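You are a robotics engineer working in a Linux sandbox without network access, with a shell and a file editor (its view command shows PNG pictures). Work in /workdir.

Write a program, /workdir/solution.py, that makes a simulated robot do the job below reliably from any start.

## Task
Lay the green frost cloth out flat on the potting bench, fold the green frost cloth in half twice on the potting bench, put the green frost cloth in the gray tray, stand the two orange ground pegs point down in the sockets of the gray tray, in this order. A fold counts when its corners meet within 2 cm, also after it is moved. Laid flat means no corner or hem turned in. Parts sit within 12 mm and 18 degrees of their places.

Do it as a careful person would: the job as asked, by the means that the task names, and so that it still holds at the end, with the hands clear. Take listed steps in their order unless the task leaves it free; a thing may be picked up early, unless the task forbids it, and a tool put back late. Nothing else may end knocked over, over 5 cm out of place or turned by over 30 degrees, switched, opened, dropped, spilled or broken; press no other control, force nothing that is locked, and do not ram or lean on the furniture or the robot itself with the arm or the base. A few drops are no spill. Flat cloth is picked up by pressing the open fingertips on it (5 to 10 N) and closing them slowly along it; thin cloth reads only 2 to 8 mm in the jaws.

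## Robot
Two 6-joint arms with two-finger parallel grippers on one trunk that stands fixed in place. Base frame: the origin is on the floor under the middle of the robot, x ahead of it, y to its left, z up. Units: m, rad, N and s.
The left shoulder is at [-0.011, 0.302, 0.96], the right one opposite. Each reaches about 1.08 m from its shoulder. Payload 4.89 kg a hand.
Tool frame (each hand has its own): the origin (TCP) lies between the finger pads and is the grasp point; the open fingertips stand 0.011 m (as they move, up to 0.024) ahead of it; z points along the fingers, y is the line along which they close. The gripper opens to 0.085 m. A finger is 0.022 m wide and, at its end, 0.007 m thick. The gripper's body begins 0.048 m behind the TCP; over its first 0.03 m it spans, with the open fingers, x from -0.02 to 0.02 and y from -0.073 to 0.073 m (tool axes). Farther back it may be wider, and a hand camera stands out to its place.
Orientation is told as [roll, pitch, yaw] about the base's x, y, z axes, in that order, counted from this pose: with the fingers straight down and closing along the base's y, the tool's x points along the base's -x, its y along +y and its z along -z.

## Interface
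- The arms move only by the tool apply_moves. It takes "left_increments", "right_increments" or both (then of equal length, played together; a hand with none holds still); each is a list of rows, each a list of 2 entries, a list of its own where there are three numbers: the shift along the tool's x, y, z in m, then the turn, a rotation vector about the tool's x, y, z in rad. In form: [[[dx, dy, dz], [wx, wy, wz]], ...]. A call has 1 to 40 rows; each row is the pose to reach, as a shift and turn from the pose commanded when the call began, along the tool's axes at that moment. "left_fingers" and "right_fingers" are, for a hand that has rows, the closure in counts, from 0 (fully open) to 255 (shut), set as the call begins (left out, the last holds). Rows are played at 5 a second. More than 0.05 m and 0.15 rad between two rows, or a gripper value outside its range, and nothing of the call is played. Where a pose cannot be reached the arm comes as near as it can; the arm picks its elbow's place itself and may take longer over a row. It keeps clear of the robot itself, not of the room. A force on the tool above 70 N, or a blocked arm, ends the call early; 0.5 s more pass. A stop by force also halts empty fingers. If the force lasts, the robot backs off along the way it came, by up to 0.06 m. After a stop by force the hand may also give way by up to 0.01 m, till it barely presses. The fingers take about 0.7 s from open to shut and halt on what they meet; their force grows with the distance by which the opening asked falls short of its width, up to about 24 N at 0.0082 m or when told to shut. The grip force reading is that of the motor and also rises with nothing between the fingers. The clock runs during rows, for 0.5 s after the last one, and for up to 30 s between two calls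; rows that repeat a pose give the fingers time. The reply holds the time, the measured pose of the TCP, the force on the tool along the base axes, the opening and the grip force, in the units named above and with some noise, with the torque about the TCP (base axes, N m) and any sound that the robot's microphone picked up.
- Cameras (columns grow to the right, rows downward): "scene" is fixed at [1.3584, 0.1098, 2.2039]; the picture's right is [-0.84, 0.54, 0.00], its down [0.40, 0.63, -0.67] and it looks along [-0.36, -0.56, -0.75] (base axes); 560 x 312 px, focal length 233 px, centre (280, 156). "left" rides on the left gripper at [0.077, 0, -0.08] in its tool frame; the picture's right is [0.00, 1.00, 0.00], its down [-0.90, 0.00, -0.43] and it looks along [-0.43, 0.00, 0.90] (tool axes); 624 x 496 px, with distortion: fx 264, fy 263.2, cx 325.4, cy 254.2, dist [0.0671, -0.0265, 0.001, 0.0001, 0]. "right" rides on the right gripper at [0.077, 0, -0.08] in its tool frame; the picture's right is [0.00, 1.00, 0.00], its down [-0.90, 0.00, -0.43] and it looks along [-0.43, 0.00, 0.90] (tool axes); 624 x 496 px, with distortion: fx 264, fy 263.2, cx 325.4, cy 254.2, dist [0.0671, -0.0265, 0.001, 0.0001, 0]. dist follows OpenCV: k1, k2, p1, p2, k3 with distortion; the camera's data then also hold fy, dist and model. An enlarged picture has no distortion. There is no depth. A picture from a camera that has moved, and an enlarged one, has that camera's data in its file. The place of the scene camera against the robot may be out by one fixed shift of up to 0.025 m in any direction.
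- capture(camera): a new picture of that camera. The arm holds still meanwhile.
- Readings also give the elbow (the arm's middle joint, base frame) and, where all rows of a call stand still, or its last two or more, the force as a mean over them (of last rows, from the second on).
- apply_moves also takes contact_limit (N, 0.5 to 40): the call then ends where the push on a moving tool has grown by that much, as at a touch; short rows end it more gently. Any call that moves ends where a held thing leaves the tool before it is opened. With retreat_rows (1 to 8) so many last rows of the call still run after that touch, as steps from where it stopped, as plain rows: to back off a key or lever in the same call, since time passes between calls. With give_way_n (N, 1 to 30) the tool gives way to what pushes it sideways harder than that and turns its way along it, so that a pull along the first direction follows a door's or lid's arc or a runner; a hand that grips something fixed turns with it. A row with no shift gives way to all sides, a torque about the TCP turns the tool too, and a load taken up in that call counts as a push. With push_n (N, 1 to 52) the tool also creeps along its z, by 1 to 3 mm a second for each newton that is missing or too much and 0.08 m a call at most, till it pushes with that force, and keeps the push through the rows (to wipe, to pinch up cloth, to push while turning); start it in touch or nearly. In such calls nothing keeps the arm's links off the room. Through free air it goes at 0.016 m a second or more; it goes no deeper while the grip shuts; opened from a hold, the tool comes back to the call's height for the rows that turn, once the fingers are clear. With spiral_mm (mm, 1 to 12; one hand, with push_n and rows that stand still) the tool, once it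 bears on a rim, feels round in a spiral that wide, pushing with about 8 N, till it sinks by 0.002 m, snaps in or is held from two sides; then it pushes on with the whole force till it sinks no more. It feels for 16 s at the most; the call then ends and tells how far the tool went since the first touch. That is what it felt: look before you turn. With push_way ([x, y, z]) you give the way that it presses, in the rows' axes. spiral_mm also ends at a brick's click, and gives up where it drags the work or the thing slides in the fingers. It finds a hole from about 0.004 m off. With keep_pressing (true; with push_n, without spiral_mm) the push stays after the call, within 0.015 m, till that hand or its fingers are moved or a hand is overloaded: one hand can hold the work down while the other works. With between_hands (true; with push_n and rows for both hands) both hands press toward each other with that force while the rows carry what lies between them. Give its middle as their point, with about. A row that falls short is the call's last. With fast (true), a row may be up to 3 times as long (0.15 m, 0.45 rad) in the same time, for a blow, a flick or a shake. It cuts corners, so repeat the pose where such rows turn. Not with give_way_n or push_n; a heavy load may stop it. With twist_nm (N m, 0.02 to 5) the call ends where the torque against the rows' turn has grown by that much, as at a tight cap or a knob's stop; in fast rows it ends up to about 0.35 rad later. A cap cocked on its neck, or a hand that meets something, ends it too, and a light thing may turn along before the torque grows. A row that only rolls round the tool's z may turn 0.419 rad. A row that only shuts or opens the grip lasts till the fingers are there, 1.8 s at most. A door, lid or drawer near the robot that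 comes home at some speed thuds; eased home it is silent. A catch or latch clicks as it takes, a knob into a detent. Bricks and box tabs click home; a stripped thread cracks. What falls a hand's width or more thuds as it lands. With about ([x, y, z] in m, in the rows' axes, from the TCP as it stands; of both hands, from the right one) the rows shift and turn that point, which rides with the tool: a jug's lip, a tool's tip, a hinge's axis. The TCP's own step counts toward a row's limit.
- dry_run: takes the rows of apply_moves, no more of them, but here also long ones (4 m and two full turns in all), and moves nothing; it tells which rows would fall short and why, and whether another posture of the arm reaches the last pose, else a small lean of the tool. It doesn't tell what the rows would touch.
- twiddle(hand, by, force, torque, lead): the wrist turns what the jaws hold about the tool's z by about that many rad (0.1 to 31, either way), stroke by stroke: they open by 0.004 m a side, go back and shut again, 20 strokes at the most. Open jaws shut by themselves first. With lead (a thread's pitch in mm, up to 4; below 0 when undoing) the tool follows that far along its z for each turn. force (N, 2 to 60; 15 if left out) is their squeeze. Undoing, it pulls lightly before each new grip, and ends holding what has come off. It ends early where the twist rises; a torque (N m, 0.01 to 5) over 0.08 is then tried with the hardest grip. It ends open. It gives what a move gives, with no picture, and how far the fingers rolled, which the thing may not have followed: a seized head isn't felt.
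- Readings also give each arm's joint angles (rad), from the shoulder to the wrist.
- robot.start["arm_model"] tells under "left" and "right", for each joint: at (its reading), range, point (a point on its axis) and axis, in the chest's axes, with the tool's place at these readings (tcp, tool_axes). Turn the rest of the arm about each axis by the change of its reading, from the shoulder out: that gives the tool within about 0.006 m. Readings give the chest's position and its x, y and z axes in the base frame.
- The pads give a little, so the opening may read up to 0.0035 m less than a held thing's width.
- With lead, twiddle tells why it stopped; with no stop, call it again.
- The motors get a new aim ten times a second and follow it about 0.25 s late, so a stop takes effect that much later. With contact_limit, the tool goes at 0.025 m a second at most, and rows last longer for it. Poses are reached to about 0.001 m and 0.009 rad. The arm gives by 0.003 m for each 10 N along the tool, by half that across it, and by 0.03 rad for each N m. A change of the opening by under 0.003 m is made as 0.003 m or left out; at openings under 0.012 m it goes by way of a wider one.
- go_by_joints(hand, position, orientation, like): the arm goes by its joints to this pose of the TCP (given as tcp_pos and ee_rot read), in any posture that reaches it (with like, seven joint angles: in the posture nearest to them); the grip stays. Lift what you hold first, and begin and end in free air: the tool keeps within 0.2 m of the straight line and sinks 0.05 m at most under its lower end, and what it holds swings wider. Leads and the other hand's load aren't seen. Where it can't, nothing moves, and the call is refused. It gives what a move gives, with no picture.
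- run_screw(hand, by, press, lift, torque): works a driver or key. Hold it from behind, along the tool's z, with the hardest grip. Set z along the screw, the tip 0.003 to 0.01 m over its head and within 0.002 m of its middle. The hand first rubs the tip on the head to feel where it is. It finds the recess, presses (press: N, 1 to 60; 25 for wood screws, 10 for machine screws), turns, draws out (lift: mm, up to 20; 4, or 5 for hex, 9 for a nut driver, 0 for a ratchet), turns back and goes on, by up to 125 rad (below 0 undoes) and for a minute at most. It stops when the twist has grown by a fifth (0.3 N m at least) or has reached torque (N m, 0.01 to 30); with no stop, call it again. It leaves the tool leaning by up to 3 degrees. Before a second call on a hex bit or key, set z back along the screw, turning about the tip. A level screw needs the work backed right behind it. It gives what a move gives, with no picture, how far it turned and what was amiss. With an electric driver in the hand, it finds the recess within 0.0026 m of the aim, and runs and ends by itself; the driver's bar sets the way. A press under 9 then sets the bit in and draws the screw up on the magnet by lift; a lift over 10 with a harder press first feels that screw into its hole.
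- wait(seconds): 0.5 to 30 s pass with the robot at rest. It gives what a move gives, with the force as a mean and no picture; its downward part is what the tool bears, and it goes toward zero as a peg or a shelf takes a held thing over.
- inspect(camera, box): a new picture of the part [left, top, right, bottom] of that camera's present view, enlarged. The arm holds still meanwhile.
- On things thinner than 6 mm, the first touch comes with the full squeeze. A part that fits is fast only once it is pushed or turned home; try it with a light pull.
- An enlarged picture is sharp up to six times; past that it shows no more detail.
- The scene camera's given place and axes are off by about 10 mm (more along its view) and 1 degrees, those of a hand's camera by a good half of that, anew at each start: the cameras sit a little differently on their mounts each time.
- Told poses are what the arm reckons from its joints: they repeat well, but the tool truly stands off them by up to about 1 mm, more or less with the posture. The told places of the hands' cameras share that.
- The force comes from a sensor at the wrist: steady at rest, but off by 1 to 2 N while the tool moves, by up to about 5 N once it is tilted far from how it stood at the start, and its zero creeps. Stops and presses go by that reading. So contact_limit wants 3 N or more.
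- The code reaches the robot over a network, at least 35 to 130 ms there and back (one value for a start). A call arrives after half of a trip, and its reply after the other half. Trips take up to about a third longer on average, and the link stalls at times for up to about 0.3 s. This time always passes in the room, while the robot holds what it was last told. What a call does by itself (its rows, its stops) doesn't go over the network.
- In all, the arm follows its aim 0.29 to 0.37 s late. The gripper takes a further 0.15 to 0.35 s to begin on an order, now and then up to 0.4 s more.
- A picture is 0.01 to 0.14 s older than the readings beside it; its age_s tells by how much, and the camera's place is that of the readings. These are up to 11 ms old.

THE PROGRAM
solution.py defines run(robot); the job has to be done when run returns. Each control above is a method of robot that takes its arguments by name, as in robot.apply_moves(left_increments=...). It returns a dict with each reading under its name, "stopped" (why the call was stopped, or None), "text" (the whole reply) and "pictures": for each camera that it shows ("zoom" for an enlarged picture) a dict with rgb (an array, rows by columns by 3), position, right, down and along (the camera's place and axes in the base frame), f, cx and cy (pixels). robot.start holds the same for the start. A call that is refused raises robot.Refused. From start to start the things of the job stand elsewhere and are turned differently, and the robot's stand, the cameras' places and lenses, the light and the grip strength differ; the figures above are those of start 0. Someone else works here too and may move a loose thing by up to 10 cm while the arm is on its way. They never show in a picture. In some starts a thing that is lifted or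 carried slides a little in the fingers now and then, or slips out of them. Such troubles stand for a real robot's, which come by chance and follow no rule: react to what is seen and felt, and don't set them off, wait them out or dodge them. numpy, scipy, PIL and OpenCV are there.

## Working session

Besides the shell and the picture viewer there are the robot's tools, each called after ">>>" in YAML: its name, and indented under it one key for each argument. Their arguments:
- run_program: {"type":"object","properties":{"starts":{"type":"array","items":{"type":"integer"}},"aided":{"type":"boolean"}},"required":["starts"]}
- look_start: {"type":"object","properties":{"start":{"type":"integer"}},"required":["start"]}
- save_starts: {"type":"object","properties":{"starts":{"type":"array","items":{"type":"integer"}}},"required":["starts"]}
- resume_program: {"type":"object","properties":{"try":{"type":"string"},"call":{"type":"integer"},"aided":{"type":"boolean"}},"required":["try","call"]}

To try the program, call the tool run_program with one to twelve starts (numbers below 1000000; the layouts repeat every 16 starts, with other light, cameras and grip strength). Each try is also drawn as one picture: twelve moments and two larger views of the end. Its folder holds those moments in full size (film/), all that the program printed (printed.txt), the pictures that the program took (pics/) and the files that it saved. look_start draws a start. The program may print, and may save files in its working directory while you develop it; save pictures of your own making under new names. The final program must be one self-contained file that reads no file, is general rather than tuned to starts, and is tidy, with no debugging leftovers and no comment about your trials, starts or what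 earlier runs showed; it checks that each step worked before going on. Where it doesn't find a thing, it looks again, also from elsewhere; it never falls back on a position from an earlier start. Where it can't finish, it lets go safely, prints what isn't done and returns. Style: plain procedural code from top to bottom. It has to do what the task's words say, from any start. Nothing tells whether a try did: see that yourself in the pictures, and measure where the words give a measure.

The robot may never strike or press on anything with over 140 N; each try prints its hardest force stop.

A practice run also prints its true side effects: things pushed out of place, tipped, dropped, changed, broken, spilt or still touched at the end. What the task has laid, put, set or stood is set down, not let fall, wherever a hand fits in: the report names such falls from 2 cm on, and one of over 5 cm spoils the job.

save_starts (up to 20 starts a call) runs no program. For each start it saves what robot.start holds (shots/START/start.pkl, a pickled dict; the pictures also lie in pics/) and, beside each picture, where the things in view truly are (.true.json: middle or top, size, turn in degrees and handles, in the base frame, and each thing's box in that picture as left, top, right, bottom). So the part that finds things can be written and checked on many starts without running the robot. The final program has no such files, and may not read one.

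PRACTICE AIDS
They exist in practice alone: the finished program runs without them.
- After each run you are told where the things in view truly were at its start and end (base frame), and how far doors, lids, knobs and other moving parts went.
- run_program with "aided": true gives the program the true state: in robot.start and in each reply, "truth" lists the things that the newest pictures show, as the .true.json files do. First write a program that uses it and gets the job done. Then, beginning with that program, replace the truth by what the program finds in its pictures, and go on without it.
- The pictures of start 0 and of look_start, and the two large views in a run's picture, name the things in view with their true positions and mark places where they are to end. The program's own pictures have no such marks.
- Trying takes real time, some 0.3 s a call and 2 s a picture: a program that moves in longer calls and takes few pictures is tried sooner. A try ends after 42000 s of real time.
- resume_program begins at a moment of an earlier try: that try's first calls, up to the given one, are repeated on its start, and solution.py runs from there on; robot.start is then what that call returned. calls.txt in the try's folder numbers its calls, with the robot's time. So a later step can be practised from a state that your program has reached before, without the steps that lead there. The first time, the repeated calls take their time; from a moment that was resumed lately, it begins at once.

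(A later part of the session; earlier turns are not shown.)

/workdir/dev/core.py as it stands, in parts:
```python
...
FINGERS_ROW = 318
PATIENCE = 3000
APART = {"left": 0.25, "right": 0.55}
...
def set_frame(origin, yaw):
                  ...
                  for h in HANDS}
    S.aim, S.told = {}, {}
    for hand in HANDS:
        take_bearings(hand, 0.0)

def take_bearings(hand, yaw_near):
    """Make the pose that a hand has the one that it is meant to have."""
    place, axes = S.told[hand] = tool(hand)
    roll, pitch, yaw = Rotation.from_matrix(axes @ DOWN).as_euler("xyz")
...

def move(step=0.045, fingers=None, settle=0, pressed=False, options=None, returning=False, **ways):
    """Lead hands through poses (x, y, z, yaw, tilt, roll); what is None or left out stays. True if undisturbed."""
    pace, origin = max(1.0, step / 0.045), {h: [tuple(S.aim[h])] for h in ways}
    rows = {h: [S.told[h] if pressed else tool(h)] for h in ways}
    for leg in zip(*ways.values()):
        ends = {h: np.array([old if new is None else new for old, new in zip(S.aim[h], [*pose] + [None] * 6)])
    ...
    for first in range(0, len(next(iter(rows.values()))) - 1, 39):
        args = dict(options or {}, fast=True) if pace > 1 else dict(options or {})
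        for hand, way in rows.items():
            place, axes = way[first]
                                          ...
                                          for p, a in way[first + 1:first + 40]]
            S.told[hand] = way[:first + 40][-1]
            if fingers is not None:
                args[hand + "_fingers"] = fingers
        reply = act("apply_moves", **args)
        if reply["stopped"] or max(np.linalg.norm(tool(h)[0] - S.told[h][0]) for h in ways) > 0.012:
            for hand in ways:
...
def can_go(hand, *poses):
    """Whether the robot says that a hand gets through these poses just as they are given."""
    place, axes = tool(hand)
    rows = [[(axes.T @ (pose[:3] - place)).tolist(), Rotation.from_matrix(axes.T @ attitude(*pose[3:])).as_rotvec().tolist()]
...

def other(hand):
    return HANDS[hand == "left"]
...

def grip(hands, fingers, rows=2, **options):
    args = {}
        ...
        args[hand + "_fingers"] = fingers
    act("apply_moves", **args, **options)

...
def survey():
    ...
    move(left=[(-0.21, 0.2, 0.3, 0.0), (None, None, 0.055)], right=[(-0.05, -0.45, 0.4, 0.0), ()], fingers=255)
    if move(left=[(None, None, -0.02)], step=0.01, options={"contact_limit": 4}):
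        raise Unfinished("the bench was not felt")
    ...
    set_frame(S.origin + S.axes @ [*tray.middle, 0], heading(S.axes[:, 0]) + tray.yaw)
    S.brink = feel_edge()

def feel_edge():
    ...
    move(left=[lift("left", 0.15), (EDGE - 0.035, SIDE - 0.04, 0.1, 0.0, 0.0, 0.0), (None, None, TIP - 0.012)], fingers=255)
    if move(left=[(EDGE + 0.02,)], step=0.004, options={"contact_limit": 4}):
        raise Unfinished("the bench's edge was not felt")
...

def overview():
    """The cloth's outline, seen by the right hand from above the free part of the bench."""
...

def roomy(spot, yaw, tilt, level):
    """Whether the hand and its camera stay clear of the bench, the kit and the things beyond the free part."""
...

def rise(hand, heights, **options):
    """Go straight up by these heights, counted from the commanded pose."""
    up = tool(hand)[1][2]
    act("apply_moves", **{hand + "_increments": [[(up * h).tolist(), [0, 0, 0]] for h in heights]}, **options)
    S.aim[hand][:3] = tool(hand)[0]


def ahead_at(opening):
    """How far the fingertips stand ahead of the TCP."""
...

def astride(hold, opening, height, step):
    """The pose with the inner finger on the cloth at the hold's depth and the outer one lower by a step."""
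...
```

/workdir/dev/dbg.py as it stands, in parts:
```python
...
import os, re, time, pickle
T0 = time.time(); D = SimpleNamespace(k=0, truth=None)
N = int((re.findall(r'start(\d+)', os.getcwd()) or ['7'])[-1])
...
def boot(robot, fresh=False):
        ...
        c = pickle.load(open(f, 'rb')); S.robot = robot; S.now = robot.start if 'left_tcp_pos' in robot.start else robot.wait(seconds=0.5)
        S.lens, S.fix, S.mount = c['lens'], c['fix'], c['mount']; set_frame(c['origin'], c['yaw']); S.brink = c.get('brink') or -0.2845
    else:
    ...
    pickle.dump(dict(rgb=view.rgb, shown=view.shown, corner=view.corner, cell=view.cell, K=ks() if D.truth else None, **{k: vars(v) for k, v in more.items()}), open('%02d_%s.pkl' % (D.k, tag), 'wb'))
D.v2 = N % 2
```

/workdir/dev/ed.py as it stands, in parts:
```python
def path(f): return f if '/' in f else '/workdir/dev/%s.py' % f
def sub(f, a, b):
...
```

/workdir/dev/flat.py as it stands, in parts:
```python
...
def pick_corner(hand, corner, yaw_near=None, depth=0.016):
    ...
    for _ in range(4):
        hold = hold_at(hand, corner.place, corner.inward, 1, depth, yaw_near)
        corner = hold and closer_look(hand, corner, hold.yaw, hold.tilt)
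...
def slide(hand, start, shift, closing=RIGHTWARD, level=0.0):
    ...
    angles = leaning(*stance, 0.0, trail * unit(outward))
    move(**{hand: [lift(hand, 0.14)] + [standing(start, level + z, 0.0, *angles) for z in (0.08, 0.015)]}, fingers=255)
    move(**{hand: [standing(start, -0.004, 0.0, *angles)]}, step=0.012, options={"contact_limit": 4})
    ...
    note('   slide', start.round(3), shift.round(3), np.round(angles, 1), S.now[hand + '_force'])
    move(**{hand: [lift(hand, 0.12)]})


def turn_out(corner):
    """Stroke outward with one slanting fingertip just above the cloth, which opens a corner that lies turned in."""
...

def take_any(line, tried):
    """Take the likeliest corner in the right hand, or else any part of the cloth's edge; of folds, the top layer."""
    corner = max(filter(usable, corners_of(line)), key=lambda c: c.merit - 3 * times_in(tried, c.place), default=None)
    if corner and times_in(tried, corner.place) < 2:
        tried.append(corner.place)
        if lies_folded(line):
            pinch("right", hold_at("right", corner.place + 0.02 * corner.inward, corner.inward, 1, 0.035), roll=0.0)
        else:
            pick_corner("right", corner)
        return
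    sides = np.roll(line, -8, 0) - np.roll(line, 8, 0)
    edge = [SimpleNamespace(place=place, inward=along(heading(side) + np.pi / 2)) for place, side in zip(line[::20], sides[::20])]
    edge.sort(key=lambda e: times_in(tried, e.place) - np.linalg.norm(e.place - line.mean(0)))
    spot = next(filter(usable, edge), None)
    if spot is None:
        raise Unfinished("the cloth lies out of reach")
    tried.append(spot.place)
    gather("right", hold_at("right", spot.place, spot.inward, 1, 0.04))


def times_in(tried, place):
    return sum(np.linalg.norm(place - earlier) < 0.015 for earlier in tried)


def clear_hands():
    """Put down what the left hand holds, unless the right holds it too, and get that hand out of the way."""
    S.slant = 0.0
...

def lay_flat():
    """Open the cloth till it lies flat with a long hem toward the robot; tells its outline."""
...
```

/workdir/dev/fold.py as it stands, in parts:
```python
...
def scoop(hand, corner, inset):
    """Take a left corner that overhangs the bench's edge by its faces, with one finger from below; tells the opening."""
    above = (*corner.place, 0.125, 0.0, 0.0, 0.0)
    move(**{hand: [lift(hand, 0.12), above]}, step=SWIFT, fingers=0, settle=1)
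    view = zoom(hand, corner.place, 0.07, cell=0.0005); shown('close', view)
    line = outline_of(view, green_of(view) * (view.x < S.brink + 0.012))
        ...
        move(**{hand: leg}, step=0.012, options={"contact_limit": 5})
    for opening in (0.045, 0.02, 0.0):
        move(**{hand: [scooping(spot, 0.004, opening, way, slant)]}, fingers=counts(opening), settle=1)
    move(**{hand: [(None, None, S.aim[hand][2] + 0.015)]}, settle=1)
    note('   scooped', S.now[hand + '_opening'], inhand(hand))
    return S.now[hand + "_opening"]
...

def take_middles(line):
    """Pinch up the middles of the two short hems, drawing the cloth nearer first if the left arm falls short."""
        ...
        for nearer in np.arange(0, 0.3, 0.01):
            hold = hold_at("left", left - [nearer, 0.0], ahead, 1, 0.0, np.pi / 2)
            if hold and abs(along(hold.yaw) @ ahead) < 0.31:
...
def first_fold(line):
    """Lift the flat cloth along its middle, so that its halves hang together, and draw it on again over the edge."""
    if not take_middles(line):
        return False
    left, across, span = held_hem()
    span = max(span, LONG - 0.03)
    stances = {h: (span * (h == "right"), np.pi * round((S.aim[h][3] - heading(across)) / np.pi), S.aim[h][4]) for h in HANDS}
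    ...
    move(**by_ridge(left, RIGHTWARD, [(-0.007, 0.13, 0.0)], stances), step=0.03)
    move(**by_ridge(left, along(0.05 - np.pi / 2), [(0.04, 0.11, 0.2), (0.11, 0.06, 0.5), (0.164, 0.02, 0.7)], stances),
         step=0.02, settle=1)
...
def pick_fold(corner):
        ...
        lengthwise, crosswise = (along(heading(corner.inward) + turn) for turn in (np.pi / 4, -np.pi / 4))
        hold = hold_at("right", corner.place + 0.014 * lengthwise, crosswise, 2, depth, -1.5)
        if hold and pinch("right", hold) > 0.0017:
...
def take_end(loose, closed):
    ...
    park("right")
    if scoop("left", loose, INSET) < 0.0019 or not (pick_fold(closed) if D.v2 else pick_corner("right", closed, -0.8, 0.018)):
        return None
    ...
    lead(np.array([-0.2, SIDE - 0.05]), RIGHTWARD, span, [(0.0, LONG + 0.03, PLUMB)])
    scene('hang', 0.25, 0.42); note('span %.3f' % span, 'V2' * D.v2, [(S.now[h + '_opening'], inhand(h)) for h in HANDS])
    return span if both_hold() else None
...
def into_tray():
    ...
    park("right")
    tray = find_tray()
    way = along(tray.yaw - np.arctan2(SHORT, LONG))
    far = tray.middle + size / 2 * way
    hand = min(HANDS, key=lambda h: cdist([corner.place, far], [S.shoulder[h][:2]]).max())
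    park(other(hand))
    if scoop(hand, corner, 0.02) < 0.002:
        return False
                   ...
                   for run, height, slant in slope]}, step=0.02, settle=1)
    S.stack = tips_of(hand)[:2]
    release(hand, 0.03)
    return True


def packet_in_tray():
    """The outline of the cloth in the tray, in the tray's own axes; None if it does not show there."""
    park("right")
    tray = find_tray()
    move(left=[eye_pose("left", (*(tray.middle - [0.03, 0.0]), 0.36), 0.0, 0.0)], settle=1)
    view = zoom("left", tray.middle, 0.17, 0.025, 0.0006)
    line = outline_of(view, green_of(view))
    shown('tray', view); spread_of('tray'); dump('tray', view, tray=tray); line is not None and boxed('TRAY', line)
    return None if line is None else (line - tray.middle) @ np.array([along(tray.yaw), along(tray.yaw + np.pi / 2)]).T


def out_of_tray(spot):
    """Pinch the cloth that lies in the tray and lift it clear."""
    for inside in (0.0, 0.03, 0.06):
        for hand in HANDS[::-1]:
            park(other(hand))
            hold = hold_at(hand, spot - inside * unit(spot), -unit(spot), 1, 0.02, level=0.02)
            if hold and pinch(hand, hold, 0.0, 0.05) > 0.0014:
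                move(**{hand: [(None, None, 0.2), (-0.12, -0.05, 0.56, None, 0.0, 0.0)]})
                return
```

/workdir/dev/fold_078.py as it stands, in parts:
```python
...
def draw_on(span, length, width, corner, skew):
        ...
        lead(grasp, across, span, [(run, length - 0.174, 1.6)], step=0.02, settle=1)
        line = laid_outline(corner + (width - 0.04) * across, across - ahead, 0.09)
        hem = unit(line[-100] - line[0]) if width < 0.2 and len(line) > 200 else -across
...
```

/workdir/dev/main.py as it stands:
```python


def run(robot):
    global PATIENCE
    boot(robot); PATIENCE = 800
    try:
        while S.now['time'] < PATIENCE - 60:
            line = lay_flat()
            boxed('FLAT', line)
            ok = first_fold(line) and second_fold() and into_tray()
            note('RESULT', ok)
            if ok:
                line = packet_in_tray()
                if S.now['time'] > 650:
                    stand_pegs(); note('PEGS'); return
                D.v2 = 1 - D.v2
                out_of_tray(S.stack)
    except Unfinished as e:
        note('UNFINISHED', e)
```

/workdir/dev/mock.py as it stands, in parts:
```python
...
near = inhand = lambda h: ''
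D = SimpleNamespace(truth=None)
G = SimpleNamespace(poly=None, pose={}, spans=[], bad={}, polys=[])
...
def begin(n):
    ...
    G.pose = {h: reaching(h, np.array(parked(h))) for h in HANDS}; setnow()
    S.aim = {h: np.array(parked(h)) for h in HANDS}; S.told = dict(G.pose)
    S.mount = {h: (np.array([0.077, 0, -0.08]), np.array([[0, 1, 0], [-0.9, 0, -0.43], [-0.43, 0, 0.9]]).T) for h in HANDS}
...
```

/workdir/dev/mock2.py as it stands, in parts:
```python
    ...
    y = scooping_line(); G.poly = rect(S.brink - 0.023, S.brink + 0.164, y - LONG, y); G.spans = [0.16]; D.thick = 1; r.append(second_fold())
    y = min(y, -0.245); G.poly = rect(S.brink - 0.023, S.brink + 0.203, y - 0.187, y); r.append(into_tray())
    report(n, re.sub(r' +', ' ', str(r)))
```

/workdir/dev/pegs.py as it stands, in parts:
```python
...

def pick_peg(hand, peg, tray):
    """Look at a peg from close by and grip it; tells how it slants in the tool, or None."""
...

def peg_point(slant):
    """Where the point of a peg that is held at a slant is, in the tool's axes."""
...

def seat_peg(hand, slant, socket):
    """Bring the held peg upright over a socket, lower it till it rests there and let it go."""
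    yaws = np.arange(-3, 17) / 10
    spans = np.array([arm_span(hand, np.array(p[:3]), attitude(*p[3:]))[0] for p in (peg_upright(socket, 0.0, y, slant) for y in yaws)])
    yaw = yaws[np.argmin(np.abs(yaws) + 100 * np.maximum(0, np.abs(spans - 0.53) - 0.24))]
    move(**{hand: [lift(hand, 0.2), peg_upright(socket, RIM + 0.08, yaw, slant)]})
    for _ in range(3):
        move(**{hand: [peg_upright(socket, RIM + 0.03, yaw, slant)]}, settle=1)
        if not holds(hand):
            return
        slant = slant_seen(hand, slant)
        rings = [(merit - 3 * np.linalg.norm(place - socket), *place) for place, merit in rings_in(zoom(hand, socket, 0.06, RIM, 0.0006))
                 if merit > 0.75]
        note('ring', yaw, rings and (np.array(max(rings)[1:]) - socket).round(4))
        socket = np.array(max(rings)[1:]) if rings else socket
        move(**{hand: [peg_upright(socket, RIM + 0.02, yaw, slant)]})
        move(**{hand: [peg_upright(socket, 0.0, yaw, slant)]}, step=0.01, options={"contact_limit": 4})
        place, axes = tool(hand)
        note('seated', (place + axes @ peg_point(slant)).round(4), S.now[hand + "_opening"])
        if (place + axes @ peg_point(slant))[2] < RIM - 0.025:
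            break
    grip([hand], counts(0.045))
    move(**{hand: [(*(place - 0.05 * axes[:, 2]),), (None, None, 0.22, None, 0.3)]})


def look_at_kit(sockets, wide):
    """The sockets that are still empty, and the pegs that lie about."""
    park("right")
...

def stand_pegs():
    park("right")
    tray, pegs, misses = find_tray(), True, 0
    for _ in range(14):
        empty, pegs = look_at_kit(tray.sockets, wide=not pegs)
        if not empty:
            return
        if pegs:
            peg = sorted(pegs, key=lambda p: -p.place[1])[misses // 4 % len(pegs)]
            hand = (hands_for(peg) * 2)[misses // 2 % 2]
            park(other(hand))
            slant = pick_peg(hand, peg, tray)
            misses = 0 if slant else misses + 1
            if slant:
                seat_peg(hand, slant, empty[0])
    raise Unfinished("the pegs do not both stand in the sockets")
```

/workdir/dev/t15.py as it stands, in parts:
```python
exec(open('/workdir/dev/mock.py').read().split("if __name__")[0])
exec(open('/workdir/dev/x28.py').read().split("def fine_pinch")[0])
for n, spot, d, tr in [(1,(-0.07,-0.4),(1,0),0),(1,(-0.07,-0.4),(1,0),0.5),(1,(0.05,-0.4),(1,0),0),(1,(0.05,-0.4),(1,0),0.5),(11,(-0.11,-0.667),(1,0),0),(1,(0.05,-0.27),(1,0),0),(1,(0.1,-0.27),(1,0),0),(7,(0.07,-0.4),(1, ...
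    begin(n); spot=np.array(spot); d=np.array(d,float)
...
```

```bash
cd /workdir; for f in core flat fold pegs main; do cp dev/$f.py dev/${f}_089.py; done; grep -h TRAY runs/089_start{19,23,24,29}/log.txt | cut -c1-90
python3 - <<'P'
import sys, re; sys.path.insert(0, '/workdir/dev')
from ed import *
# ---- core
sub('core', "PATIENCE = 3000", "PATIENCE = 3600")
sub('core', "def move(step=0.045, fingers=None, settle=0, pressed=False, options=None, returning=False, **ways):", "def move(step=0.045, fingers=None, settle=0, limit=None, returning=False, **ways):")
sub('core', '''    """Lead hands through poses (x, y, z, yaw, tilt, roll); what is None or left out stays. True if undisturbed."""''',
 '''    """Lead hands through poses (x, y, z, yaw, tilt, roll); what is None or left out stays.

    A limit, in newtons, ends the way at a touch. True if the hands arrived undisturbed.
    """''')
sub('core', "rows = {h: [S.told[h] if pressed else tool(h)] for h in ways}", "rows = {h: [tool(h)] for h in ways}")
sub('core', "        args = dict(options or {}, fast=True) if pace > 1 else dict(options or {})\n", '''        args = {"fast": True} if pace > 1 else {"contact_limit": limit} if limit else {}\n''')
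sub('core', "            S.told[hand] = way[:first + 40][-1]\n", "")
sub('core', "np.linalg.norm(tool(h)[0] - S.told[h][0]) for h in ways) > 0.012:", "np.linalg.norm(tool(h)[0] - rows[h][:first + 40][-1][0]) for h in ways) > 0.012:")
sub('core', "    S.aim, S.told = {}, {}\n", "    S.aim = {}\n")
sub('core', "place, axes = S.told[hand] = tool(hand)", "place, axes = tool(hand)")
sub('core', '''def other(hand):''', '''def radius(hand):
    """How far a hand is from its arm's base. Near its base an arm is stiff."""
    return np.linalg.norm(S.aim[hand][:2] - S.shoulder[hand][:2])


def touch(hand, pose):
    """Go toward a pose till the hand meets something, the slower the stiffer the arm is; True if it did."""
    return not move(**{hand: [pose]}, step=np.interp(radius(hand), (0.3, 0.55), (0.002, 0.006)), limit=4)


def rise(hand, heights, **options):
    """Go straight up by these heights, counted from the commanded pose."""
    up = tool(hand)[1][2]
    act("apply_moves", **{hand + "_increments": [[(up * h).tolist(), [0, 0, 0]] for h in heights]}, **options)
    take_bearings(hand, S.aim[hand][3])


def load_on(hand):
    return S.now[hand + "_force"][2]


def press(hand, zero, load=0.0):
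    """Lower or raise a hand that touches something, bit by bit, till its load is a few newtons over a zero."""
    for _ in range(7):
        if 2.5 < load < 14:
            break
        rise(hand, [np.sign(load - 8) * np.interp(radius(hand), (0.3, 0.6), (0.0005, 0.002))])
        load = load_on(hand) - zero; D.f.append('p%.0f' % load)
    take_bearings(hand, S.aim[hand][3])


def other(hand):''')
cut('core', '''def rise(hand, heights, **options):
    """Go straight up by these heights, counted from the commanded pose."""
    up = tool(hand)[1][2]
    act("apply_moves", **{hand + "_increments": [[(up * h).tolist(), [0, 0, 0]] for h in heights]}, **options)
    S.aim[hand][:3]''', 'def ahead_at', '')
sub('core', '''def grip(hands, fingers, rows=2, **options):''', '''def grip(hands, fingers, rows=2):''')
sub('core', '''    act("apply_moves", **args, **options)''', '''    act("apply_moves", **args)''')
sub('core', '''    if move(left=[(None, None, -0.02)], step=0.01, options={"contact_limit": 4}):''', '''    if not touch("left", (None, None, -0.02)):''')
sub('core', '''    if move(left=[(EDGE + 0.02,)], step=0.004, options={"contact_limit": 4}):''', '''    if not touch("left", (EDGE + 0.02,)):''')
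cut('core', 'def overview():', 'def roomy', '''def look_over(hand, eye, near, far):
    """Bring a hand's camera to a place, or as far toward it as the arm gets, with a stretch of the bench in view."""
    for x in np.arange(eye[0], -0.5, -0.02):
        pose = eye_pose(hand, (x, *eye[1:]), 0.0, np.arctan2(np.array([near, far]) - x, eye[2]).mean() - 0.18)
        if within_reach(hand, pose):
            break
    move(**{hand: [lift(hand, 0.15), pose]}, step=SWIFT, fingers=0, settle=1)


def overview():
    """The cloth's outline, seen by the right hand from above the free part of the bench."""
    for y, height, half in ((-0.45, 0.52, 0.36), (-0.35, 0.6, 0.5), (-0.55, 0.58, 0.5)):
        look_over("right", (max(-0.12, S.shoulder["right"][0] + 0.45), y, height), -0.3, 0.22)
        view = zoom("right", (-0.04, y - 0.02), half)
        line = outline_of(view, green_of(view) * ((view.x < -0.01) | (view.y > -0.725)) * (view.x < 0.25))
        shown('over', view, line)
        if line is not None and len(line) > 100:
            return line
    raise Unfinished("the cloth was not found")


''')
cut('core', 'def astride', None, '''def hold_at(hand, place, inward, depth, yaw_near=None, level=0.0):
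    """How a hand may pinch the cloth so far inward of a place; None if it cannot."""
    stance = pinch_attitude(hand, [place + share * depth * inward for share in (0.45, 1.0)], inward, yaw_near, level)
    return stance and SimpleNamespace(spot=place[:2] + depth * inward, depth=depth, yaw=stance[0], tilt=stance[1],
                                      side=np.sign(along(stance[0] + np.pi / 2) @ inward))


def pinch(hand, hold, roll=0.07, level=0.0):
    """Press the open fingertips on the cloth, close them along it and lift a little; tells the opening.

    The roll lowers the outer finger, for an edge. A stiff arm closes the fingers bit by bit and eases off.
    """
    stance, wide = (hold.yaw, hold.tilt, roll * hold.side), min(2 * hold.depth + 0.01, 0.062) if roll else 0.045
    way = [lift(hand, level + 0.1)] + [tips_at(hold.spot, level + z, *stance) for z in (0.08, 0.015)]
    move(**{hand: way}, fingers=counts(wide), settle=1)
    zero = load_on(hand); D.f = []
    touch(hand, tips_at(hold.spot, -0.015, *stance))
    press(hand, zero)
    if wide > 0.055 or radius(hand) < 0.58:
        for opening in (0.7 * wide + 0.003, 0.4 * wide + 0.008, 0.02, 0.016, 0.0125):
            grip([hand], counts(opening), rows=1)
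            load = load_on(hand) - zero; D.f.append(round(load))
            if load > 9:
                rise(hand, [min(0.00013 * (load - 4), 0.004)])
        rise(hand, [0.001])
    rise(hand, [0, 0.008, 0.016], **{hand + "_fingers": 255})
    note('   pinch', hand, hold.depth, S.now[hand + "_opening"], near(hand), *D.f)
    return S.now[hand + "_opening"]
''')
# ---- flat
s = open(path('flat')).read()
s = s.replace('corner.inward, 1, ', 'corner.inward, ')
s = re.sub(r'options=\{"contact_limit": (\d+)\}', r'limit=\1', s)
open(path('flat'), 'w').write(s)
cut('flat', '''    move(**{hand: [lift(hand, 0.14)] + [standing(start''', '''    move(**{hand: [lift(hand, 0.12)]})


def turn_out''', '''    way = [lift(hand, 0.14)] + [standing(start, level + z, 0.0, *angles) for z in (0.08, 0.015)]
    move(**{hand: way}, fingers=255, settle=1)
    zero, parts = load_on(hand), 1 + int(np.linalg.norm(shift) / 0.02) * (radius(hand) < 0.5); D.f = []
    touch(hand, standing(start, -0.004, 0.0, *angles))
    for part in range(parts):
        press(hand, zero, load_on(hand) - zero if part else 0.0)
        if not move(**{hand: [(*(S.aim[hand][:2] + shift / parts),)]}, step=0.01, limit=25):
            break
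    note('   slide', start.round(3), shift.round(3), np.round(angles, 1), S.now[hand + '_force'], *D.f)
''')
sub('flat', '''    move(right=[stroke(0.035, -0.004)], step=0.012, limit=4)''', '''    touch("right", stroke(0.035, -0.004))''')
cut('flat', 'def take_any', 'def times_in', '''def take_any(line, tried):
    """Take the likeliest corner in the right hand, or else any part of the cloth's edge; of folds, the top layer."""
    corner = max(filter(usable, corners_of(line)), key=lambda c: c.merit - 3 * times_in(tried, c.place), default=None)
    sound = corner and times_in(tried, corner.place) < 2
    if not sound:
        sides = np.roll(line, -8, 0) - np.roll(line, 8, 0)
        edge = [SimpleNamespace(place=p, inward=along(heading(side) + np.pi / 2)) for p, side in zip(line[::20], sides[::20])]
        edge.sort(key=lambda e: times_in(tried, e.place) - np.linalg.norm(e.place - line.mean(0)))
        corner = next(filter(usable, edge), None)
    if corner is None:
        out_of_tray()
        return
    tried.append(corner.place)
    if sound and not lies_folded(line):
        pick_corner("right", corner)
        return
    hold = hold_at("right", corner.place + 0.02 * corner.inward * bool(sound), corner.inward, 0.035)
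    if hold:
        pinch("right", hold, roll=0.0)


''')
cut('flat', 'def clear_hands', 'def lay_flat', '''def put_down(hand):
    """Lay what a hand holds on the free part of the bench."""
    park(other(hand))
    y = next((y for y in (-0.33, -0.28) if clearance({hand: (-0.17, y, 0.56, 0, 0, 0)}) > 0.19), -0.24)
    move(**{hand: [(*lift(hand, 0.3), None, 0, 0), (-0.17, y, 0.56, 0.0)]}, settle=2)
    move(**{hand: [(None, None, 0.25), (min(0.0, farthest(hand, y, 0.0, 0.5)), y, 0.05)]}, step=0.035)
    let_go(hand)


def free_left():
    """Put down what the left hand holds, unless the right holds it too, and get that hand out of the way."""
    S.slant = 0.0
    if both_hold():
        let_go("left")
    elif holds("left"):
        put_down("left")
    park("left")


''')
sub('flat', "        clear_hands()\n", "        free_left()\n")
# ---- fold
s = open(path('fold')).read()
s = s.replace('corner.inward, 1, ', 'corner.inward, ').replace('ahead, 1, 0.0', 'ahead, 0.0').replace('crosswise, 2, ', 'crosswise, ').replace('clear_hands()', 'free_left()')
s = re.sub(r'options=\{"contact_limit": (\d+)\}', r'limit=\1', s)
open(path('fold'), 'w').write(s)
sub('fold', '''    for opening in (0.045, 0.02, 0.0):
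        move(**{hand: [scooping(spot, 0.004, opening, way, slant)]}, fingers=counts(opening), settle=1)
    move(**{hand: [(None, None, S.aim[hand][2] + 0.015)]}, settle=1)
''', '''    for opening in (0.06, 0.05, 0.039, 0.027, 0.014):
        grip([hand], counts(opening), rows=1)
        move(**{hand: [scooping(spot, 0.004, opening, way, slant)]})
    grip([hand], 255)
    move(**{hand: [scooping(spot, 0.019, 0.0, way, slant)]}, settle=1)
''')
sub('fold', '''with one finger from below; tells the opening."""''', '''with one finger from below; tells the opening.

    The fingers close in small steps and the hand follows each, so that the lower finger never leaves the cloth.
    """''')
sub('fold', '''def take_middles(line):''', '''def take_stack(hand, corner, inset, least):
    """Scoop up corners that lie on each other. They are all in the jaws, so close together, if these read enough."""
    for _ in range(3):
        opening = scoop(hand, corner, inset)
        if opening >= least:
            return True
        release(hand, 0.045)
        if opening < 0.0008:
            break
    return False


def take_middles(line):''')
sub('fold', '''    if not take_middles(line):
        return False
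''', '''    if not take_middles(line):
        let_go(*HANDS)
        return False
''')
sub('fold', "(0.164, 0.02, 0.7)", "(0.168, 0.02, 0.7)")
sub('fold', '''    if scoop("left", loose, INSET) < 0.0019 or not (pick_fold(closed) if D.v2 else pick_corner("right", closed, -0.8, 0.018)):''', '''    if not take_stack("left", loose, INSET, 0.0019) or not pick_fold(closed):''')
sub('fold', "'V2' * D.v2, ", "")
sub('fold', '''    tray = find_tray()
    way = along''', '''    tray = S.tray = find_tray()
    way = along''')
sub('fold', '''    if scoop(hand, corner, 0.02) < 0.002:''', '''    if not take_stack(hand, corner, 0.02, 0.0038 if S.now["time"] < 0.6 * PATIENCE else 0.0034):''')
cut('fold', '''    S.stack = tips_of''', None, '''    release(hand, 0.03)
    return True


def seen_in_tray():
    """The outline of the cloth in or on the tray; None if it does not show there."""
    hand = min(HANDS, key=lambda h: np.linalg.norm(S.shoulder[h][:2]))
    park(other(hand))
    look_over(hand, (S.tray.middle[0] - 0.03, S.tray.middle[1], 0.4), -0.15, 0.15)
    view = zoom(hand, S.tray.middle, 0.17, 0.025, 0.0006)
    line = outline_of(view, green_of(view))
    shown('tray', view); spread_of('tray'); line is not None and len(line) > 100 and boxed('TRAY', line)
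    return line if line is not None and len(line) > 100 else None


def lies_in_tray():
    """Whether the cloth lies within the tray's walls as a neat quarter of itself."""
    line = seen_in_tray()
    if line is None:
        return False
    inside = np.abs((line - S.tray.middle) @ np.array([along(S.tray.yaw), along(S.tray.yaw + np.pi / 2)]).T) < (0.14, 0.12)
    return (inside.all() and abs(area_of(line) / (SHORT * LONG / 4) - 1) < 0.07
            and max(c.gap for c in four_corners(line)) < 0.014 and dent_of(line) < 0.014)


def out_of_tray():
    """Pinch the cloth that lies in the tray, by its near left corner if that works, and lift it clear."""
    line = seen_in_tray()
    if line is None:
        raise Unfinished("the cloth lies out of reach")
    corner = box_of(line)[0]
    inward = unit(line.mean(0) - corner)
    for depth in (0.04, 0.07, 0.1):
        spot = S.tray.middle + np.clip(corner + depth * inward - S.tray.middle, (-0.09, -0.07), (0.09, 0.07))
        for hand in HANDS[::-1]:
            park(other(hand))
            hold = hold_at(hand, spot, inward, 0.0, level=0.02)
            if hold and pinch(hand, hold, 0.0, 0.05) > 0.0014:
                move(**{hand: [(None, None, 0.2), (-0.12, -0.05, 0.56, None, 0.0, 0.0)]})
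                return
''')
sub('core', '''    S.brink = feel_edge()''', '''    S.tray, S.brink = SimpleNamespace(middle=np.zeros(2), yaw=0.0), feel_edge()''')
sub('dbg', "S.brink = c.get('brink') or -0.2845", "S.brink = c.get('brink') or -0.2845; S.tray = SimpleNamespace(middle=np.zeros(2), yaw=0.0)")
sub('dbg', "D.v2 = N % 2", "")
sub('dbg', "D = SimpleNamespace(k=0, truth=None)", "D = SimpleNamespace(k=0, truth=None, f=[])")
P
grep -n "options\|S.told\|pressed\|clear_hands\|gather\|\.layers" dev/core.py dev/flat.py dev/fold.py dev/pegs.py; grep -n "def pick_corner" -A3 dev/flat.py; sed -n 1,30p dev/kin.py
```

```text
  437 TRAY box [[-112,97],[116,115],[132,-74],[-91,-72]] sides [229. 189. 224. 170.] gaps 
  467 TRAY box [[-108,100],[124,109],[130,-80],[-96,-85]] sides [232. 189. 226. 185.] gaps
  957 TRAY box [[-102,97],[123,92],[127,-97],[-99,-94]] sides [225. 189. 227. 191.] gaps [
  505 TRAY box [[-109,94],[125,112],[139,-79],[-82,-82]] sides [234. 192. 221. 177.] gaps 
  774 TRAY box [[-113,97],[82,135],[152,-58],[-78,-90]] sides [199. 205. 232. 190.] gaps [
dev/core.py:127:    axes, options = attitude(*pose[3:]), []
dev/core.py:132:        options.append((excess, place, axes))
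dev/core.py:136:    return min(options, key=lambda option: option[0])[1:]
dev/core.py:234:def rise(hand, heights, **options):
dev/core.py:237:    act("apply_moves", **{hand + "_increments": [[(up * h).tolist(), [0, 0, 0]] for h in heights]}, **options)
dev/core.py:605:    bearing, options = bearing_to(hand, spots[0]), []
dev/core.py:611:                options.append((cost, yaw, tilt))
dev/core.py:612:    for _, yaw, tilt in sorted(options):
dev/flat.py:121:def carry(span, way, **options):
dev/flat.py:123:    return move(**by_hem(np.array([0.0, SIDE - 0.02 * (span < 0.378)]), RIGHTWARD, span, way), **options)
dev/fold.py:10:def lead(left, across, span, way, **options):
dev/fold.py:12:    return move(**by_hem(left, across, span, way), **options)
dev/pegs.py:48:    move(**{hand: [peg_grip(hand, peg, -0.01, *stance)]}, step=0.01, options={"contact_limit": 4})
dev/pegs.py:98:        move(**{hand: [peg_upright(socket, 0.0, yaw, slant)]}, step=0.01, options={"contact_limit": 4})
29:def pick_corner(hand, corner, yaw_near=None, depth=0.016):
30-    """Look at a corner from close by and pinch it. A thin grip may hold the mere tip, so it is taken anew once."""
31-    raised = False
32-    for _ in range(4):
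import sys, pickle, numpy as np
np.set_printoptions(suppress=True, precision=3, linewidth=200)
exec(open('/workdir/dev/core.py').read())
note = lambda *a: None
LAY = {0:(0.864,-0.05,0),1:(0.752,-0.399,-45),9:(0.823,-0.328,-45),2:(0.764,0.25,0),3:(0.814,0.2,0),7:(0.714,0.2,0),5:(0.914,0.2,0),8:(0.714,0.3,0),10:(0.714,0.35,0),11:(0.514,0.3,0),13:(0.814,0.15,0),14:(0.864,0.25,0),15:(0.664,0.25,0)}
def layout(n):
    x, y, a = LAY[n]; S.origin = np.array([x, y, 0.8]); S.axes = Rotation.from_euler('z', np.radians(a)).as_matrix()
    S.shoulder = {h: to_bench([0.06, s*0.42, 0.96]) for h, s in zip(HANDS, (1, -1))}
def skeleton(hand, place, axes):
    span, bearing = arm_span(hand, place, axes)
    side = np.array([*along(bearing + np.pi / 2), 0]); offset = (-0.134 if hand == 'left' else 0.134) * side
    base, centre = S.shoulder[hand], place - 0.242 * axes[:, 2]
    wrist = centre - 0.1 * unit(np.cross(axes[:, 2], side))
    way = unit(wrist - offset - base); run = min(0.425, (span**2 + 0.425**2 - 0.392**2) / (2*span))
    elbow = base + run*way + np.sqrt(0.425**2 - run**2) * np.cross(way, side)
    joints = np.array([base, base+offset, elbow+offset, elbow, wrist-offset, wrist, centre, place-0.06*axes[:, 2], place+axes@[0.06, 0, -0.08]])
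    return np.concatenate([np.linspace(a, b, 12) for a, b in zip(joints, joints[1:])])
def clearance(l, r, names=False):
    P = {h: np.array([*p, 0, 0, 0][:6], float) for h, p in zip(HANDS, (l, r))}
    a, b = (skeleton(h, P[h][:3], reaching(h, P[h])) for h in HANDS)
    d = np.linalg.norm(a[:, None] - b[None], axis=2); i, j = np.unravel_index(d.argmin(), d.shape)
    N = 'shoulder upper elbow fore w1 w2 tool cam'.split()
    return (round(d.min(), 3), N[i//12], N[j//12]) if names else d.min()
if __name__ == '__main__':
    h = np.pi/2
    for n, l, r, ok in [(1, (-0.28,-0.2,0.3,-h), (-0.27,-0.47,0.31,h), 0), (1, (-0.16,-0.24,0.33,-h), (-0.16,-0.69,0.33,h), 0), (1, (-0.21,-0.2,0.25,0), (-0.2,-0.67,0.26,0), 0),
        (1, (-0.2,-0.26,0.03,0.81,0.3), (0.058,-0.564,0.23,0.66), 0), (0, (-0.24,-0.31,0.1,-0.17,0.3), (0.03,-0.55,0.23,0.66), 0), (0, (-0.3,-0.2,0.045,-np.pi), (-0.11,-0.18,0.13,2.39), 0),
        (1, (-0.3,-0.2,0.045,0), (-0.3,-0.75,0.045,0), 1), (1, (-0.266,-0.2,0.17,0), (-0.266,-0.79,0.17,0), 1), (1, (-0.3,-0.2,0.045,0), (-0.1,-0.37,0.03,h), 1), (9, (-0.264,-0.2,0.23,-h), (-0.264,-0.61,0.23,h), 1),
        (1, (-0.21,-0.237,0.03,0.66,0.2), (0.058,-0.564,0.23,0.66), 1), (0, (-0.3,-0.2,0.15,0), (-0.3,-0.6,0.15,0), 1)]:
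        layout(n); print(n, 'ok' if ok else 'BLOCK', clearance(l, r, True))
```

```bash
cd /workdir; python3 - <<'P'
import sys, re; sys.path.insert(0, '/workdir/dev')
from ed import *
sub('fold', "    far = tray.middle + size / 2 * way\n", "    far = tray.middle + size / 2 * way - [0.008, 0.006]\n")
cut('pegs', 'def pick_peg', 'def peg_point', '''def misses_pegs(pose, filled):
    """Whether a hand and its camera can come down to a pose without meeting the pegs that stand in these sockets."""
    body = [(x, y, z) for x in (-0.025, 0.025) for y in np.linspace(-0.055, 0.055, 5) for z in (-0.048, -0.08, -0.11)]
    points = pose[:3] + np.array(body + [(x, y, -0.08) for x in (0.06, 0.1) for y in (-0.025, 0.025)]) @ attitude(*pose[3:]).T
    return all(np.linalg.norm(points[points[:, 2] < 0.125, :2] - socket, axis=1).min(initial=1) > 0.028 for socket in filled)


def peg_stance(hand, peg, filled):
    """The slant and skew at which a hand can take a peg to stand it; None if there are none."""
    for skew in (0.0, 0.2, -0.2):
        for slant in (0.6, 0.5, 0.75):
            low = peg_grip(hand, peg, 0.01, slant, skew)
            if within_reach(hand, low) and misses_pegs(low, filled) and abs(wrap(low[3] - heading(-peg.way))) < 0.25:
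                return slant, skew
    return None


def clasp(hand, pose_at):
    """Come down astride a lying peg, grip it and lift it; True if it is held."""
    move(**{hand: [lift(hand, 0.15), pose_at(0.11)]}, fingers=counts(0.036))
    touch(hand, pose_at(-0.01))
    level = tool(hand)[0][2] - pose_at(0.0)[2]
    rise(hand, [0.0025, 0.0025])
    if level < 0.021:
        grip([hand], 255)
    note('peg grip', hand, np.round(pose_at(0.0), 3), 'level %.4f' % level, S.now[hand + "_opening"])
    held = 0.008 < S.now[hand + "_opening"] < 0.018
    rise(hand, [0.0] * 3 * (not held) + [0.01, 0.04, 0.08], **{hand + "_fingers": 255 if held else counts(0.036)})
    return holds(hand)


def lay_peg(hand, pose_at):
    """Set the held peg down on its side."""
    move(**{hand: [lift(hand, 0.18), pose_at(0.15), pose_at(0.08)]})
    touch(hand, pose_at(-0.005))
    let_go(hand, opening=0.04)


def shift_peg(hand, peg):
    """Lay a peg that cannot be taken at a slant on the free part of the bench, turned so that it can."""
    stance = pinch_attitude(hand, [peg.place], along(heading(peg.way) + np.pi / 2), level=0.01)
    if not stance:
        return
    yaw, tilt = stance
    point = np.pi * (along(yaw) @ peg.way < 0)
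    for place in np.array([(-0.19, -0.23), (-0.12, -0.3)]):
        for turned in sorted(bearing_to(hand, place) + np.arange(-6, 7) * 0.4, key=lambda angle: abs(angle - yaw)):
            moved = SimpleNamespace(place=place, way=along(turned + point))
            if within_reach(hand, standing(place, 0.0, 0.014, turned, tilt, 0.0)) and peg_stance(hand, moved, []) == (0.6, 0.0):
                if clasp(hand, lambda height: standing(peg.place - 0.005 * peg.way, height, 0.014, yaw, tilt, 0.0)):
                    lay_peg(hand, lambda height: standing(place, height, 0.014, turned, tilt, 0.0))
                return


def stand_peg(hand, peg, tray, empty):
    """Look at a peg from close by and stand it in the first empty socket, or else bring it within better reach."""
    poses = [eye_pose(hand, (*peg.place, 0.24), yaw, -0.25) for yaw in (peg_grip(hand, peg, 0.0)[3], bearing_to(hand, peg.place))]
    move(**{hand: [lift(hand, 0.15), max(poses, key=lambda pose: within_reach(hand, pose))]}, fingers=counts(0.036), settle=1)
    view = zoom(hand, peg.place, 0.08, 0.025, 0.0006)
    shown('peg', view)
    peg = min(pegs_in(view), key=lambda p: np.linalg.norm(p.place - peg.place), default=None)
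    if peg is None or draw_clear(hand, peg, tray):
        return
    stance = peg_stance(hand, peg, [socket for socket in tray.sockets if cdist([socket], empty).min() > 0.01])
    note('peg', hand, peg.place.round(3), peg.way.round(2), stance)

    def pose_at(height):
        return peg_grip(hand, peg, height, *stance)

    if not stance or not can_go(hand, pose_at(0.09), pose_at(0.01)):
        shift_peg(hand, peg)
    elif clasp(hand, pose_at) and not seat_peg(hand, stance[0], empty[0]) and holds(hand):
        lay_peg(hand, pose_at)


''')
cut('pegs', 'def seat_peg', 'def look_at_kit', '''def seat_peg(hand, slant, socket):
    """Bring the held peg upright over a socket, lower it till it rests there and let it go; True if it went in."""
    yaws = np.arange(-3, 17) / 10
    spans = np.array([arm_span(hand, np.array(p[:3]), attitude(*p[3:]))[0] for p in (peg_upright(socket, 0.0, y, slant) for y in yaws)])
    yaw = yaws[np.argmin(np.abs(yaws) + 100 * np.maximum(0, np.abs(spans - 0.53) - 0.24))]
    move(**{hand: [lift(hand, 0.2), peg_upright(socket, RIM + 0.08, yaw, slant)]})
    for _ in range(3):
        move(**{hand: [peg_upright(socket, RIM + 0.03, yaw, slant)]}, settle=1)
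        if not holds(hand):
            break
        slant = slant_seen(hand, slant)
        rings = [(merit - 3 * np.linalg.norm(place - socket), *place)
                 for place, merit in rings_in(zoom(hand, socket, 0.06, RIM, 0.0006)) if merit > 0.75]
        note('ring', yaw, rings and (np.array(max(rings)[1:]) - socket).round(4))
        socket = np.array(max(rings)[1:]) if rings else socket
        move(**{hand: [peg_upright(socket, RIM + 0.02, yaw, slant)]})
        touch(hand, peg_upright(socket, 0.0, yaw, slant))
        place, axes = tool(hand)
        note('seated', (place + axes @ peg_point(slant)).round(4), S.now[hand + "_opening"])
        if (place + axes @ peg_point(slant))[2] < RIM - 0.025:
            grip([hand], counts(0.045))
            move(**{hand: [(*(place - 0.05 * axes[:, 2]),), (None, None, 0.22, None, 0.3)]})
            return True
    return False


''')
cut('pegs', 'def stand_pegs', None, '''def stand_pegs():
    """Stand the pegs, the left one first; after tries that fail, change the hand and then the peg."""
    park("right")
    tray, pegs, tries = find_tray(), True, defaultdict(int)
    for _ in range(16):
        empty, pegs = look_at_kit(tray.sockets, wide=not pegs)
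        if not empty:
            return
        if pegs:
            count = tries[len(empty)]
            tries[len(empty)] += 1
            peg = sorted(pegs, key=lambda p: -p.place[1])[count // 4 % len(pegs)]
            hand = (hands_for(peg) * 2)[count // 2 % 2]
            park(other(hand))
            stand_peg(hand, peg, tray, empty)
    raise Unfinished("the pegs do not both stand in the sockets")
''')
open('/workdir/dev/final.py', 'w').write('''

# ----------------------------------------------------------------- the job

def stow_cloth():
    """Lay the cloth flat, fold it twice and put it in the tray; a step that fails its check begins the whole anew."""
    while True:
        if first_fold(lay_flat()) and second_fold() and into_tray():
            if lies_in_tray():
                return
            out_of_tray()


def run(robot):
    undone = ["laying the cloth flat, folding it and putting it in the tray", "standing the pegs"]
    try:
        wake(robot)
        survey()
        stow_cloth()
        undone.pop(0)
        stand_pegs()
    except (Unfinished, robot.Refused) as trouble:
        free_left()
        if holds("right"):
            put_down("right")
        print(f"Stopped, as {trouble}. Not done: {'; '.join(undone)}.")
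''')
open('/workdir/dev/main.py', 'w').write('''

def run(robot):
    global PATIENCE
    boot(robot); PATIENCE = 1e4; END = 1350
    global lay_flat
    try:
        while True:
            PATIENCE = END; line = lay_flat(); PATIENCE = 1e4
            boxed('FLAT', line)
            ok = first_fold(line) and second_fold() and into_tray()
            note('RESULT', ok)
            if ok:
                good = lies_in_tray(); note('VERDICT', good)
                if S.now['time'] > END - 330:
                    break
                out_of_tray()
    except Unfinished as e:
        note('UNFINISHED', e)
        free_left()
        if holds("right"):
            put_down("right")
    try:
        stand_pegs(); note('PEGS')
    except Unfinished as e:
        note('UNFINISHED', e)
''')
open('/workdir/dev/mock4.py', 'w').write('''exec(open('/workdir/dev/mock.py').read().split("if __name__")[0])
can_go = lambda *a: True
D.f = []
tray = SimpleNamespace(middle=np.zeros(2), yaw=0.0, sockets=[np.array([-0.157, 0.06]), np.array([-0.157, -0.06])])
P0 = [SimpleNamespace(place=np.array([-0.227, s * 0.068]), way=np.array([0.0, -s])) for s in (1, -1)]
rng = np.random.default_rng(0)
for n in LAY:
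    begin(n); r = []
    for i, peg in enumerate(P0):
        hs = hands_for(peg); r.append((hs, [peg_stance(h, peg, tray.sockets[:i]) for h in hs]))
    shifts = []
    clasp = lambda h, f: shifts.append(np.round(f(0.0), 2)) or True
    lay_peg = lambda h, f: shifts.append(np.round(f(0.0), 2))
    if not r[0][1][0]: shift_peg(r[0][0][0], P0[0])
    print(n, r, shifts)
    stat = defaultdict(int)
    for k in range(40):
        i = k % 2; peg = SimpleNamespace(place=P0[i].place + rng.uniform(0.03, 0.1) * along(rng.uniform(0, 7)), way=along(heading(P0[i].way) + rng.uniform(-0.6, 0.6)))
        if peg.place[0] < -0.265 or peg.place[0] > -0.205 and abs(peg.place[1]) < 0.15: continue
        h = hands_for(peg)[0]; shifts.clear()
        if peg_stance(h, peg, tray.sockets[:i]): stat['direct'] += 1
        else:
            shift_peg(h, peg); stat['shift' if shifts else 'none'] += 1
    print('    ', dict(stat))
''')
P
sed -i 's/^D = SimpleNamespace(truth=None)/D = SimpleNamespace(truth=None, f=[])/; s/; S.told = dict(G.pose)//' dev/mock.py; python3 dev/mock4.py
```

```text
0 [(['left', 'right'], [(0.6, 0.0), (0.6, 0.0)]), (['right'], [(0.6, 0.0)])] []
     {'direct': 12}
1 [(['right', 'left'], [(0.6, 0.0), (0.6, 0.0)]), (['right'], [(0.6, 0.0)])] []
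     {'direct': 14}
9 [(['left', 'right'], [(0.6, 0.0), (0.6, 0.0)]), (['right', 'left'], [(0.6, 0.0), (0.6, 0.0)])] []
     {'direct': 13}
2 [(['left'], [(0.6, 0.0)]), (['left', 'right'], [(0.6, 0.0), (0.6, 0.0)])] []
     {'direct': 15}
3 [(['left'], [(0.6, 0.0)]), (['left', 'right'], [(0.6, 0.0), (0.6, 0.0)])] []
     {'direct': 15}
7 [(['left'], [(0.6, 0.0)]), (['left', 'right'], [(0.6, 0.0), (0.6, 0.0)])] []
     {'direct': 14}
5 [(['left'], [(0.6, 0.0)]), (['left', 'right'], [(0.6, 0.0), (0.6, 0.0)])] []
     {'direct': 14}
8 [(['left'], [(0.6, 0.0)]), (['left', 'right'], [(0.6, 0.0), (0.6, 0.0)])] []
     {'direct': 15}
10 [(['left'], [(0.6, 0.0)]), (['left', 'right'], [(0.6, 0.0), (0.6, 0.0)])] []
     {'direct': 9}
11 [(['left'], [None]), (['left', 'right'], [(0.6, 0.0), (0.6, 0.0)])] [array([-0.23,  0.06,  0.03, -1.57, -0.4 ,  0.  ]), array([-0.19, -0.24,  0.03, -1.41, -0.4 ,  0.  ])]
     {'direct': 8, 'shift': 2}
13 [(['left'], [(0.6, 0.0)]), (['left', 'right'], [(0.6, 0.0), (0.6, 0.0)])] []
     {'direct': 18}
14 [(['left'], [(0.6, 0.0)]), (['left', 'right'], [(0.6, 0.0), (0.6, 0.0)])] []
     {'direct': 12}
15 [(['left'], [(0.6, 0.0)]), (['left', 'right'], [(0.6, 0.0), (0.6, 0.0)])] []
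     {'direct': 16}
```

```bash
cd /workdir; cat dev/mock3.py; sed -i 's/0.006 if D.__dict__.get(.thick.) else 0.002/0.006 if D.__dict__.get("thick") else 0.002/' dev/mock.py; sed -i 's/clear_hands/free_left/g' dev/mock3.py; sed -i 's/r.append(into_tray())/r.append(into_tray()); G.poly = rect(-0.113, 0.113, -0.093, 0.093); r.append(lies_in_tray()); out_of_tray(); put_down("right")/' dev/mock2.py; python3 dev/mock2.py 0 1 9 11 5 14 2>&1 | cut -c1-220
```

```text
exec(open('/workdir/dev/mock.py').read().split("if __name__")[0])
import re
for n in map(int, sys.argv[1:]):
    begin(n); r = []; D.thick = 0
    note = lambda *a: r.append(' '.join(map(str, a))[:60]) if re.search('no stance|slide', str(a[0])) else None
    G.poly = rect(-0.2, -0.05, -0.3, -0.55); r.append(pick_corner('right', corners_of(overview())[0]))
    G.poly = [(-0.235, -0.25), (-0.19, -0.35), (-0.1, -0.35), (-0.12, -0.23)]; G.pulls = 4; r.append(take_tail())
    S.turn = {h: np.pi/2 for h in HANDS}; G.spans = [0.55, 0.43]
    G.polys = [[(-0.264, -0.21), (-0.264, -0.73), (0.0, -0.53), (-0.04, -0.47), (0.0, -0.42)]]; r.append(spread(PLUMB, 0.6)); clear_hands()
    G.poly = rect(-0.22, 0.1, -0.19, -0.64); take_hem(near_hem(overview())); G.spans = [0.435]; r.append(spread(0.0, 0.48)); clear_hands()
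    e = min(FAR, farthest("left", SIDE, 0.01, 0.65)); d = defaultdict(list)
    for a, b in ((min(e, 0.09), min(e, 0.09)), (0.09, 0.05), (0.07, 0.11)):
        G.poly = [(-0.29, -0.19), (-0.29, -0.64), (b, -0.64), (a, -0.19)]; r.append(tidy_up(overview(), d))
    for poly in ([(-0.24, -0.2), (-0.24, -0.62), (0.134, -0.643), (0.134, -0.19)], [(-0.24, -0.19), (-0.24, -0.643), (0.134, -0.62), (0.134, -0.19)], [(-0.24, -0.19), (-0.24, -0.643), (0.134, -0.643), (0.11, -0.19)], [(-0.24, -0.19), (-0.24, -0.643), (0.11, -0.643), (0.134, -0.19)]):
        G.poly = poly; r.append(tidy_up(overview(), defaultdict(list)))
    report(n, re.sub(r' +', ' ', str(r)))
Traceback (most recent call last):
  File "/workdir/dev/mock2.py", line 14, in <module>
    G.poly = rect(-0.235, 0.139, -0.633, -0.18); line = overview(); G.bad = {}; G.spans = [0.425]; r.append(first_fold(line)); r = r[-1:]
                                                                                                            ~~~~~~~~~~^^^^^^
  File "<string>", line 141, in first_fold
  File "<string>", line 120, in take_middles
  File "/workdir/dev/mock2.py", line 12, in <lambda>
    pinch0 = globals().setdefault("pinch0", pinch); pinch = lambda h, hold, *a: (r.append((h[0], round(hold.yaw, 1), hold.tilt, hold.place.round(2).tolist())), pinch0(h, hold, *a))[1]
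                                                                                                                                ^^^^^^^^^^
AttributeError: 'types.SimpleNamespace' object has no attribute 'place'
```

```bash
cd /workdir; python3 dev/mock3.py 0 1 11 2>&1 | cut -c1-200; python3 -m pyflakes --version 2>&1 | head -1
```

```text
0 t 282 [True, True, True, True, ' slide [-0.029 -0.27 ] [0.05 0.003] [ 0. -0. 0.] [0, 0, ', True, ' slide [ 0.028 -0.559] [ 0.088 -0.01 ] [0. 0.2 0. ] [0, 0', True, ' slide [ 0.048 -0.271] [0.068 0.0
1 t 309 [True, True, True, True, ' slide [-0.089 -0.27 ] [0.05 0.003] [-0.1 -0.6 -0.4] [0, ', True, ' slide [ 0.028 -0.559] [ 0.088 -0.01 ] [ 0. -0.6 0.1] [0', True, ' slide [ 0.048 -0.271] [0.068 0.0
     strain right press<slide 0.004 [[-0.45, 0.51, 0.36], [0.09, -0.62, 0.01]]
11 t 311 [True, True, True, True, ' slide [ 0.061 -0.27 ] [0.048 0.003] [ 0. -0. 0.] [0, 0, ', True, ' slide [ 0.028 -0.559] [ 0.088 -0.01 ] [-0.1 -0.6 -0.2] [0', True, ' slide [ 0.048 -0.271] [0.068 
     strain right press<slide 0.003 [[-0.3, 0.54, 0.36], [0.09, -0.61, 0.01]]
python3.13: No module named pyflakes
```

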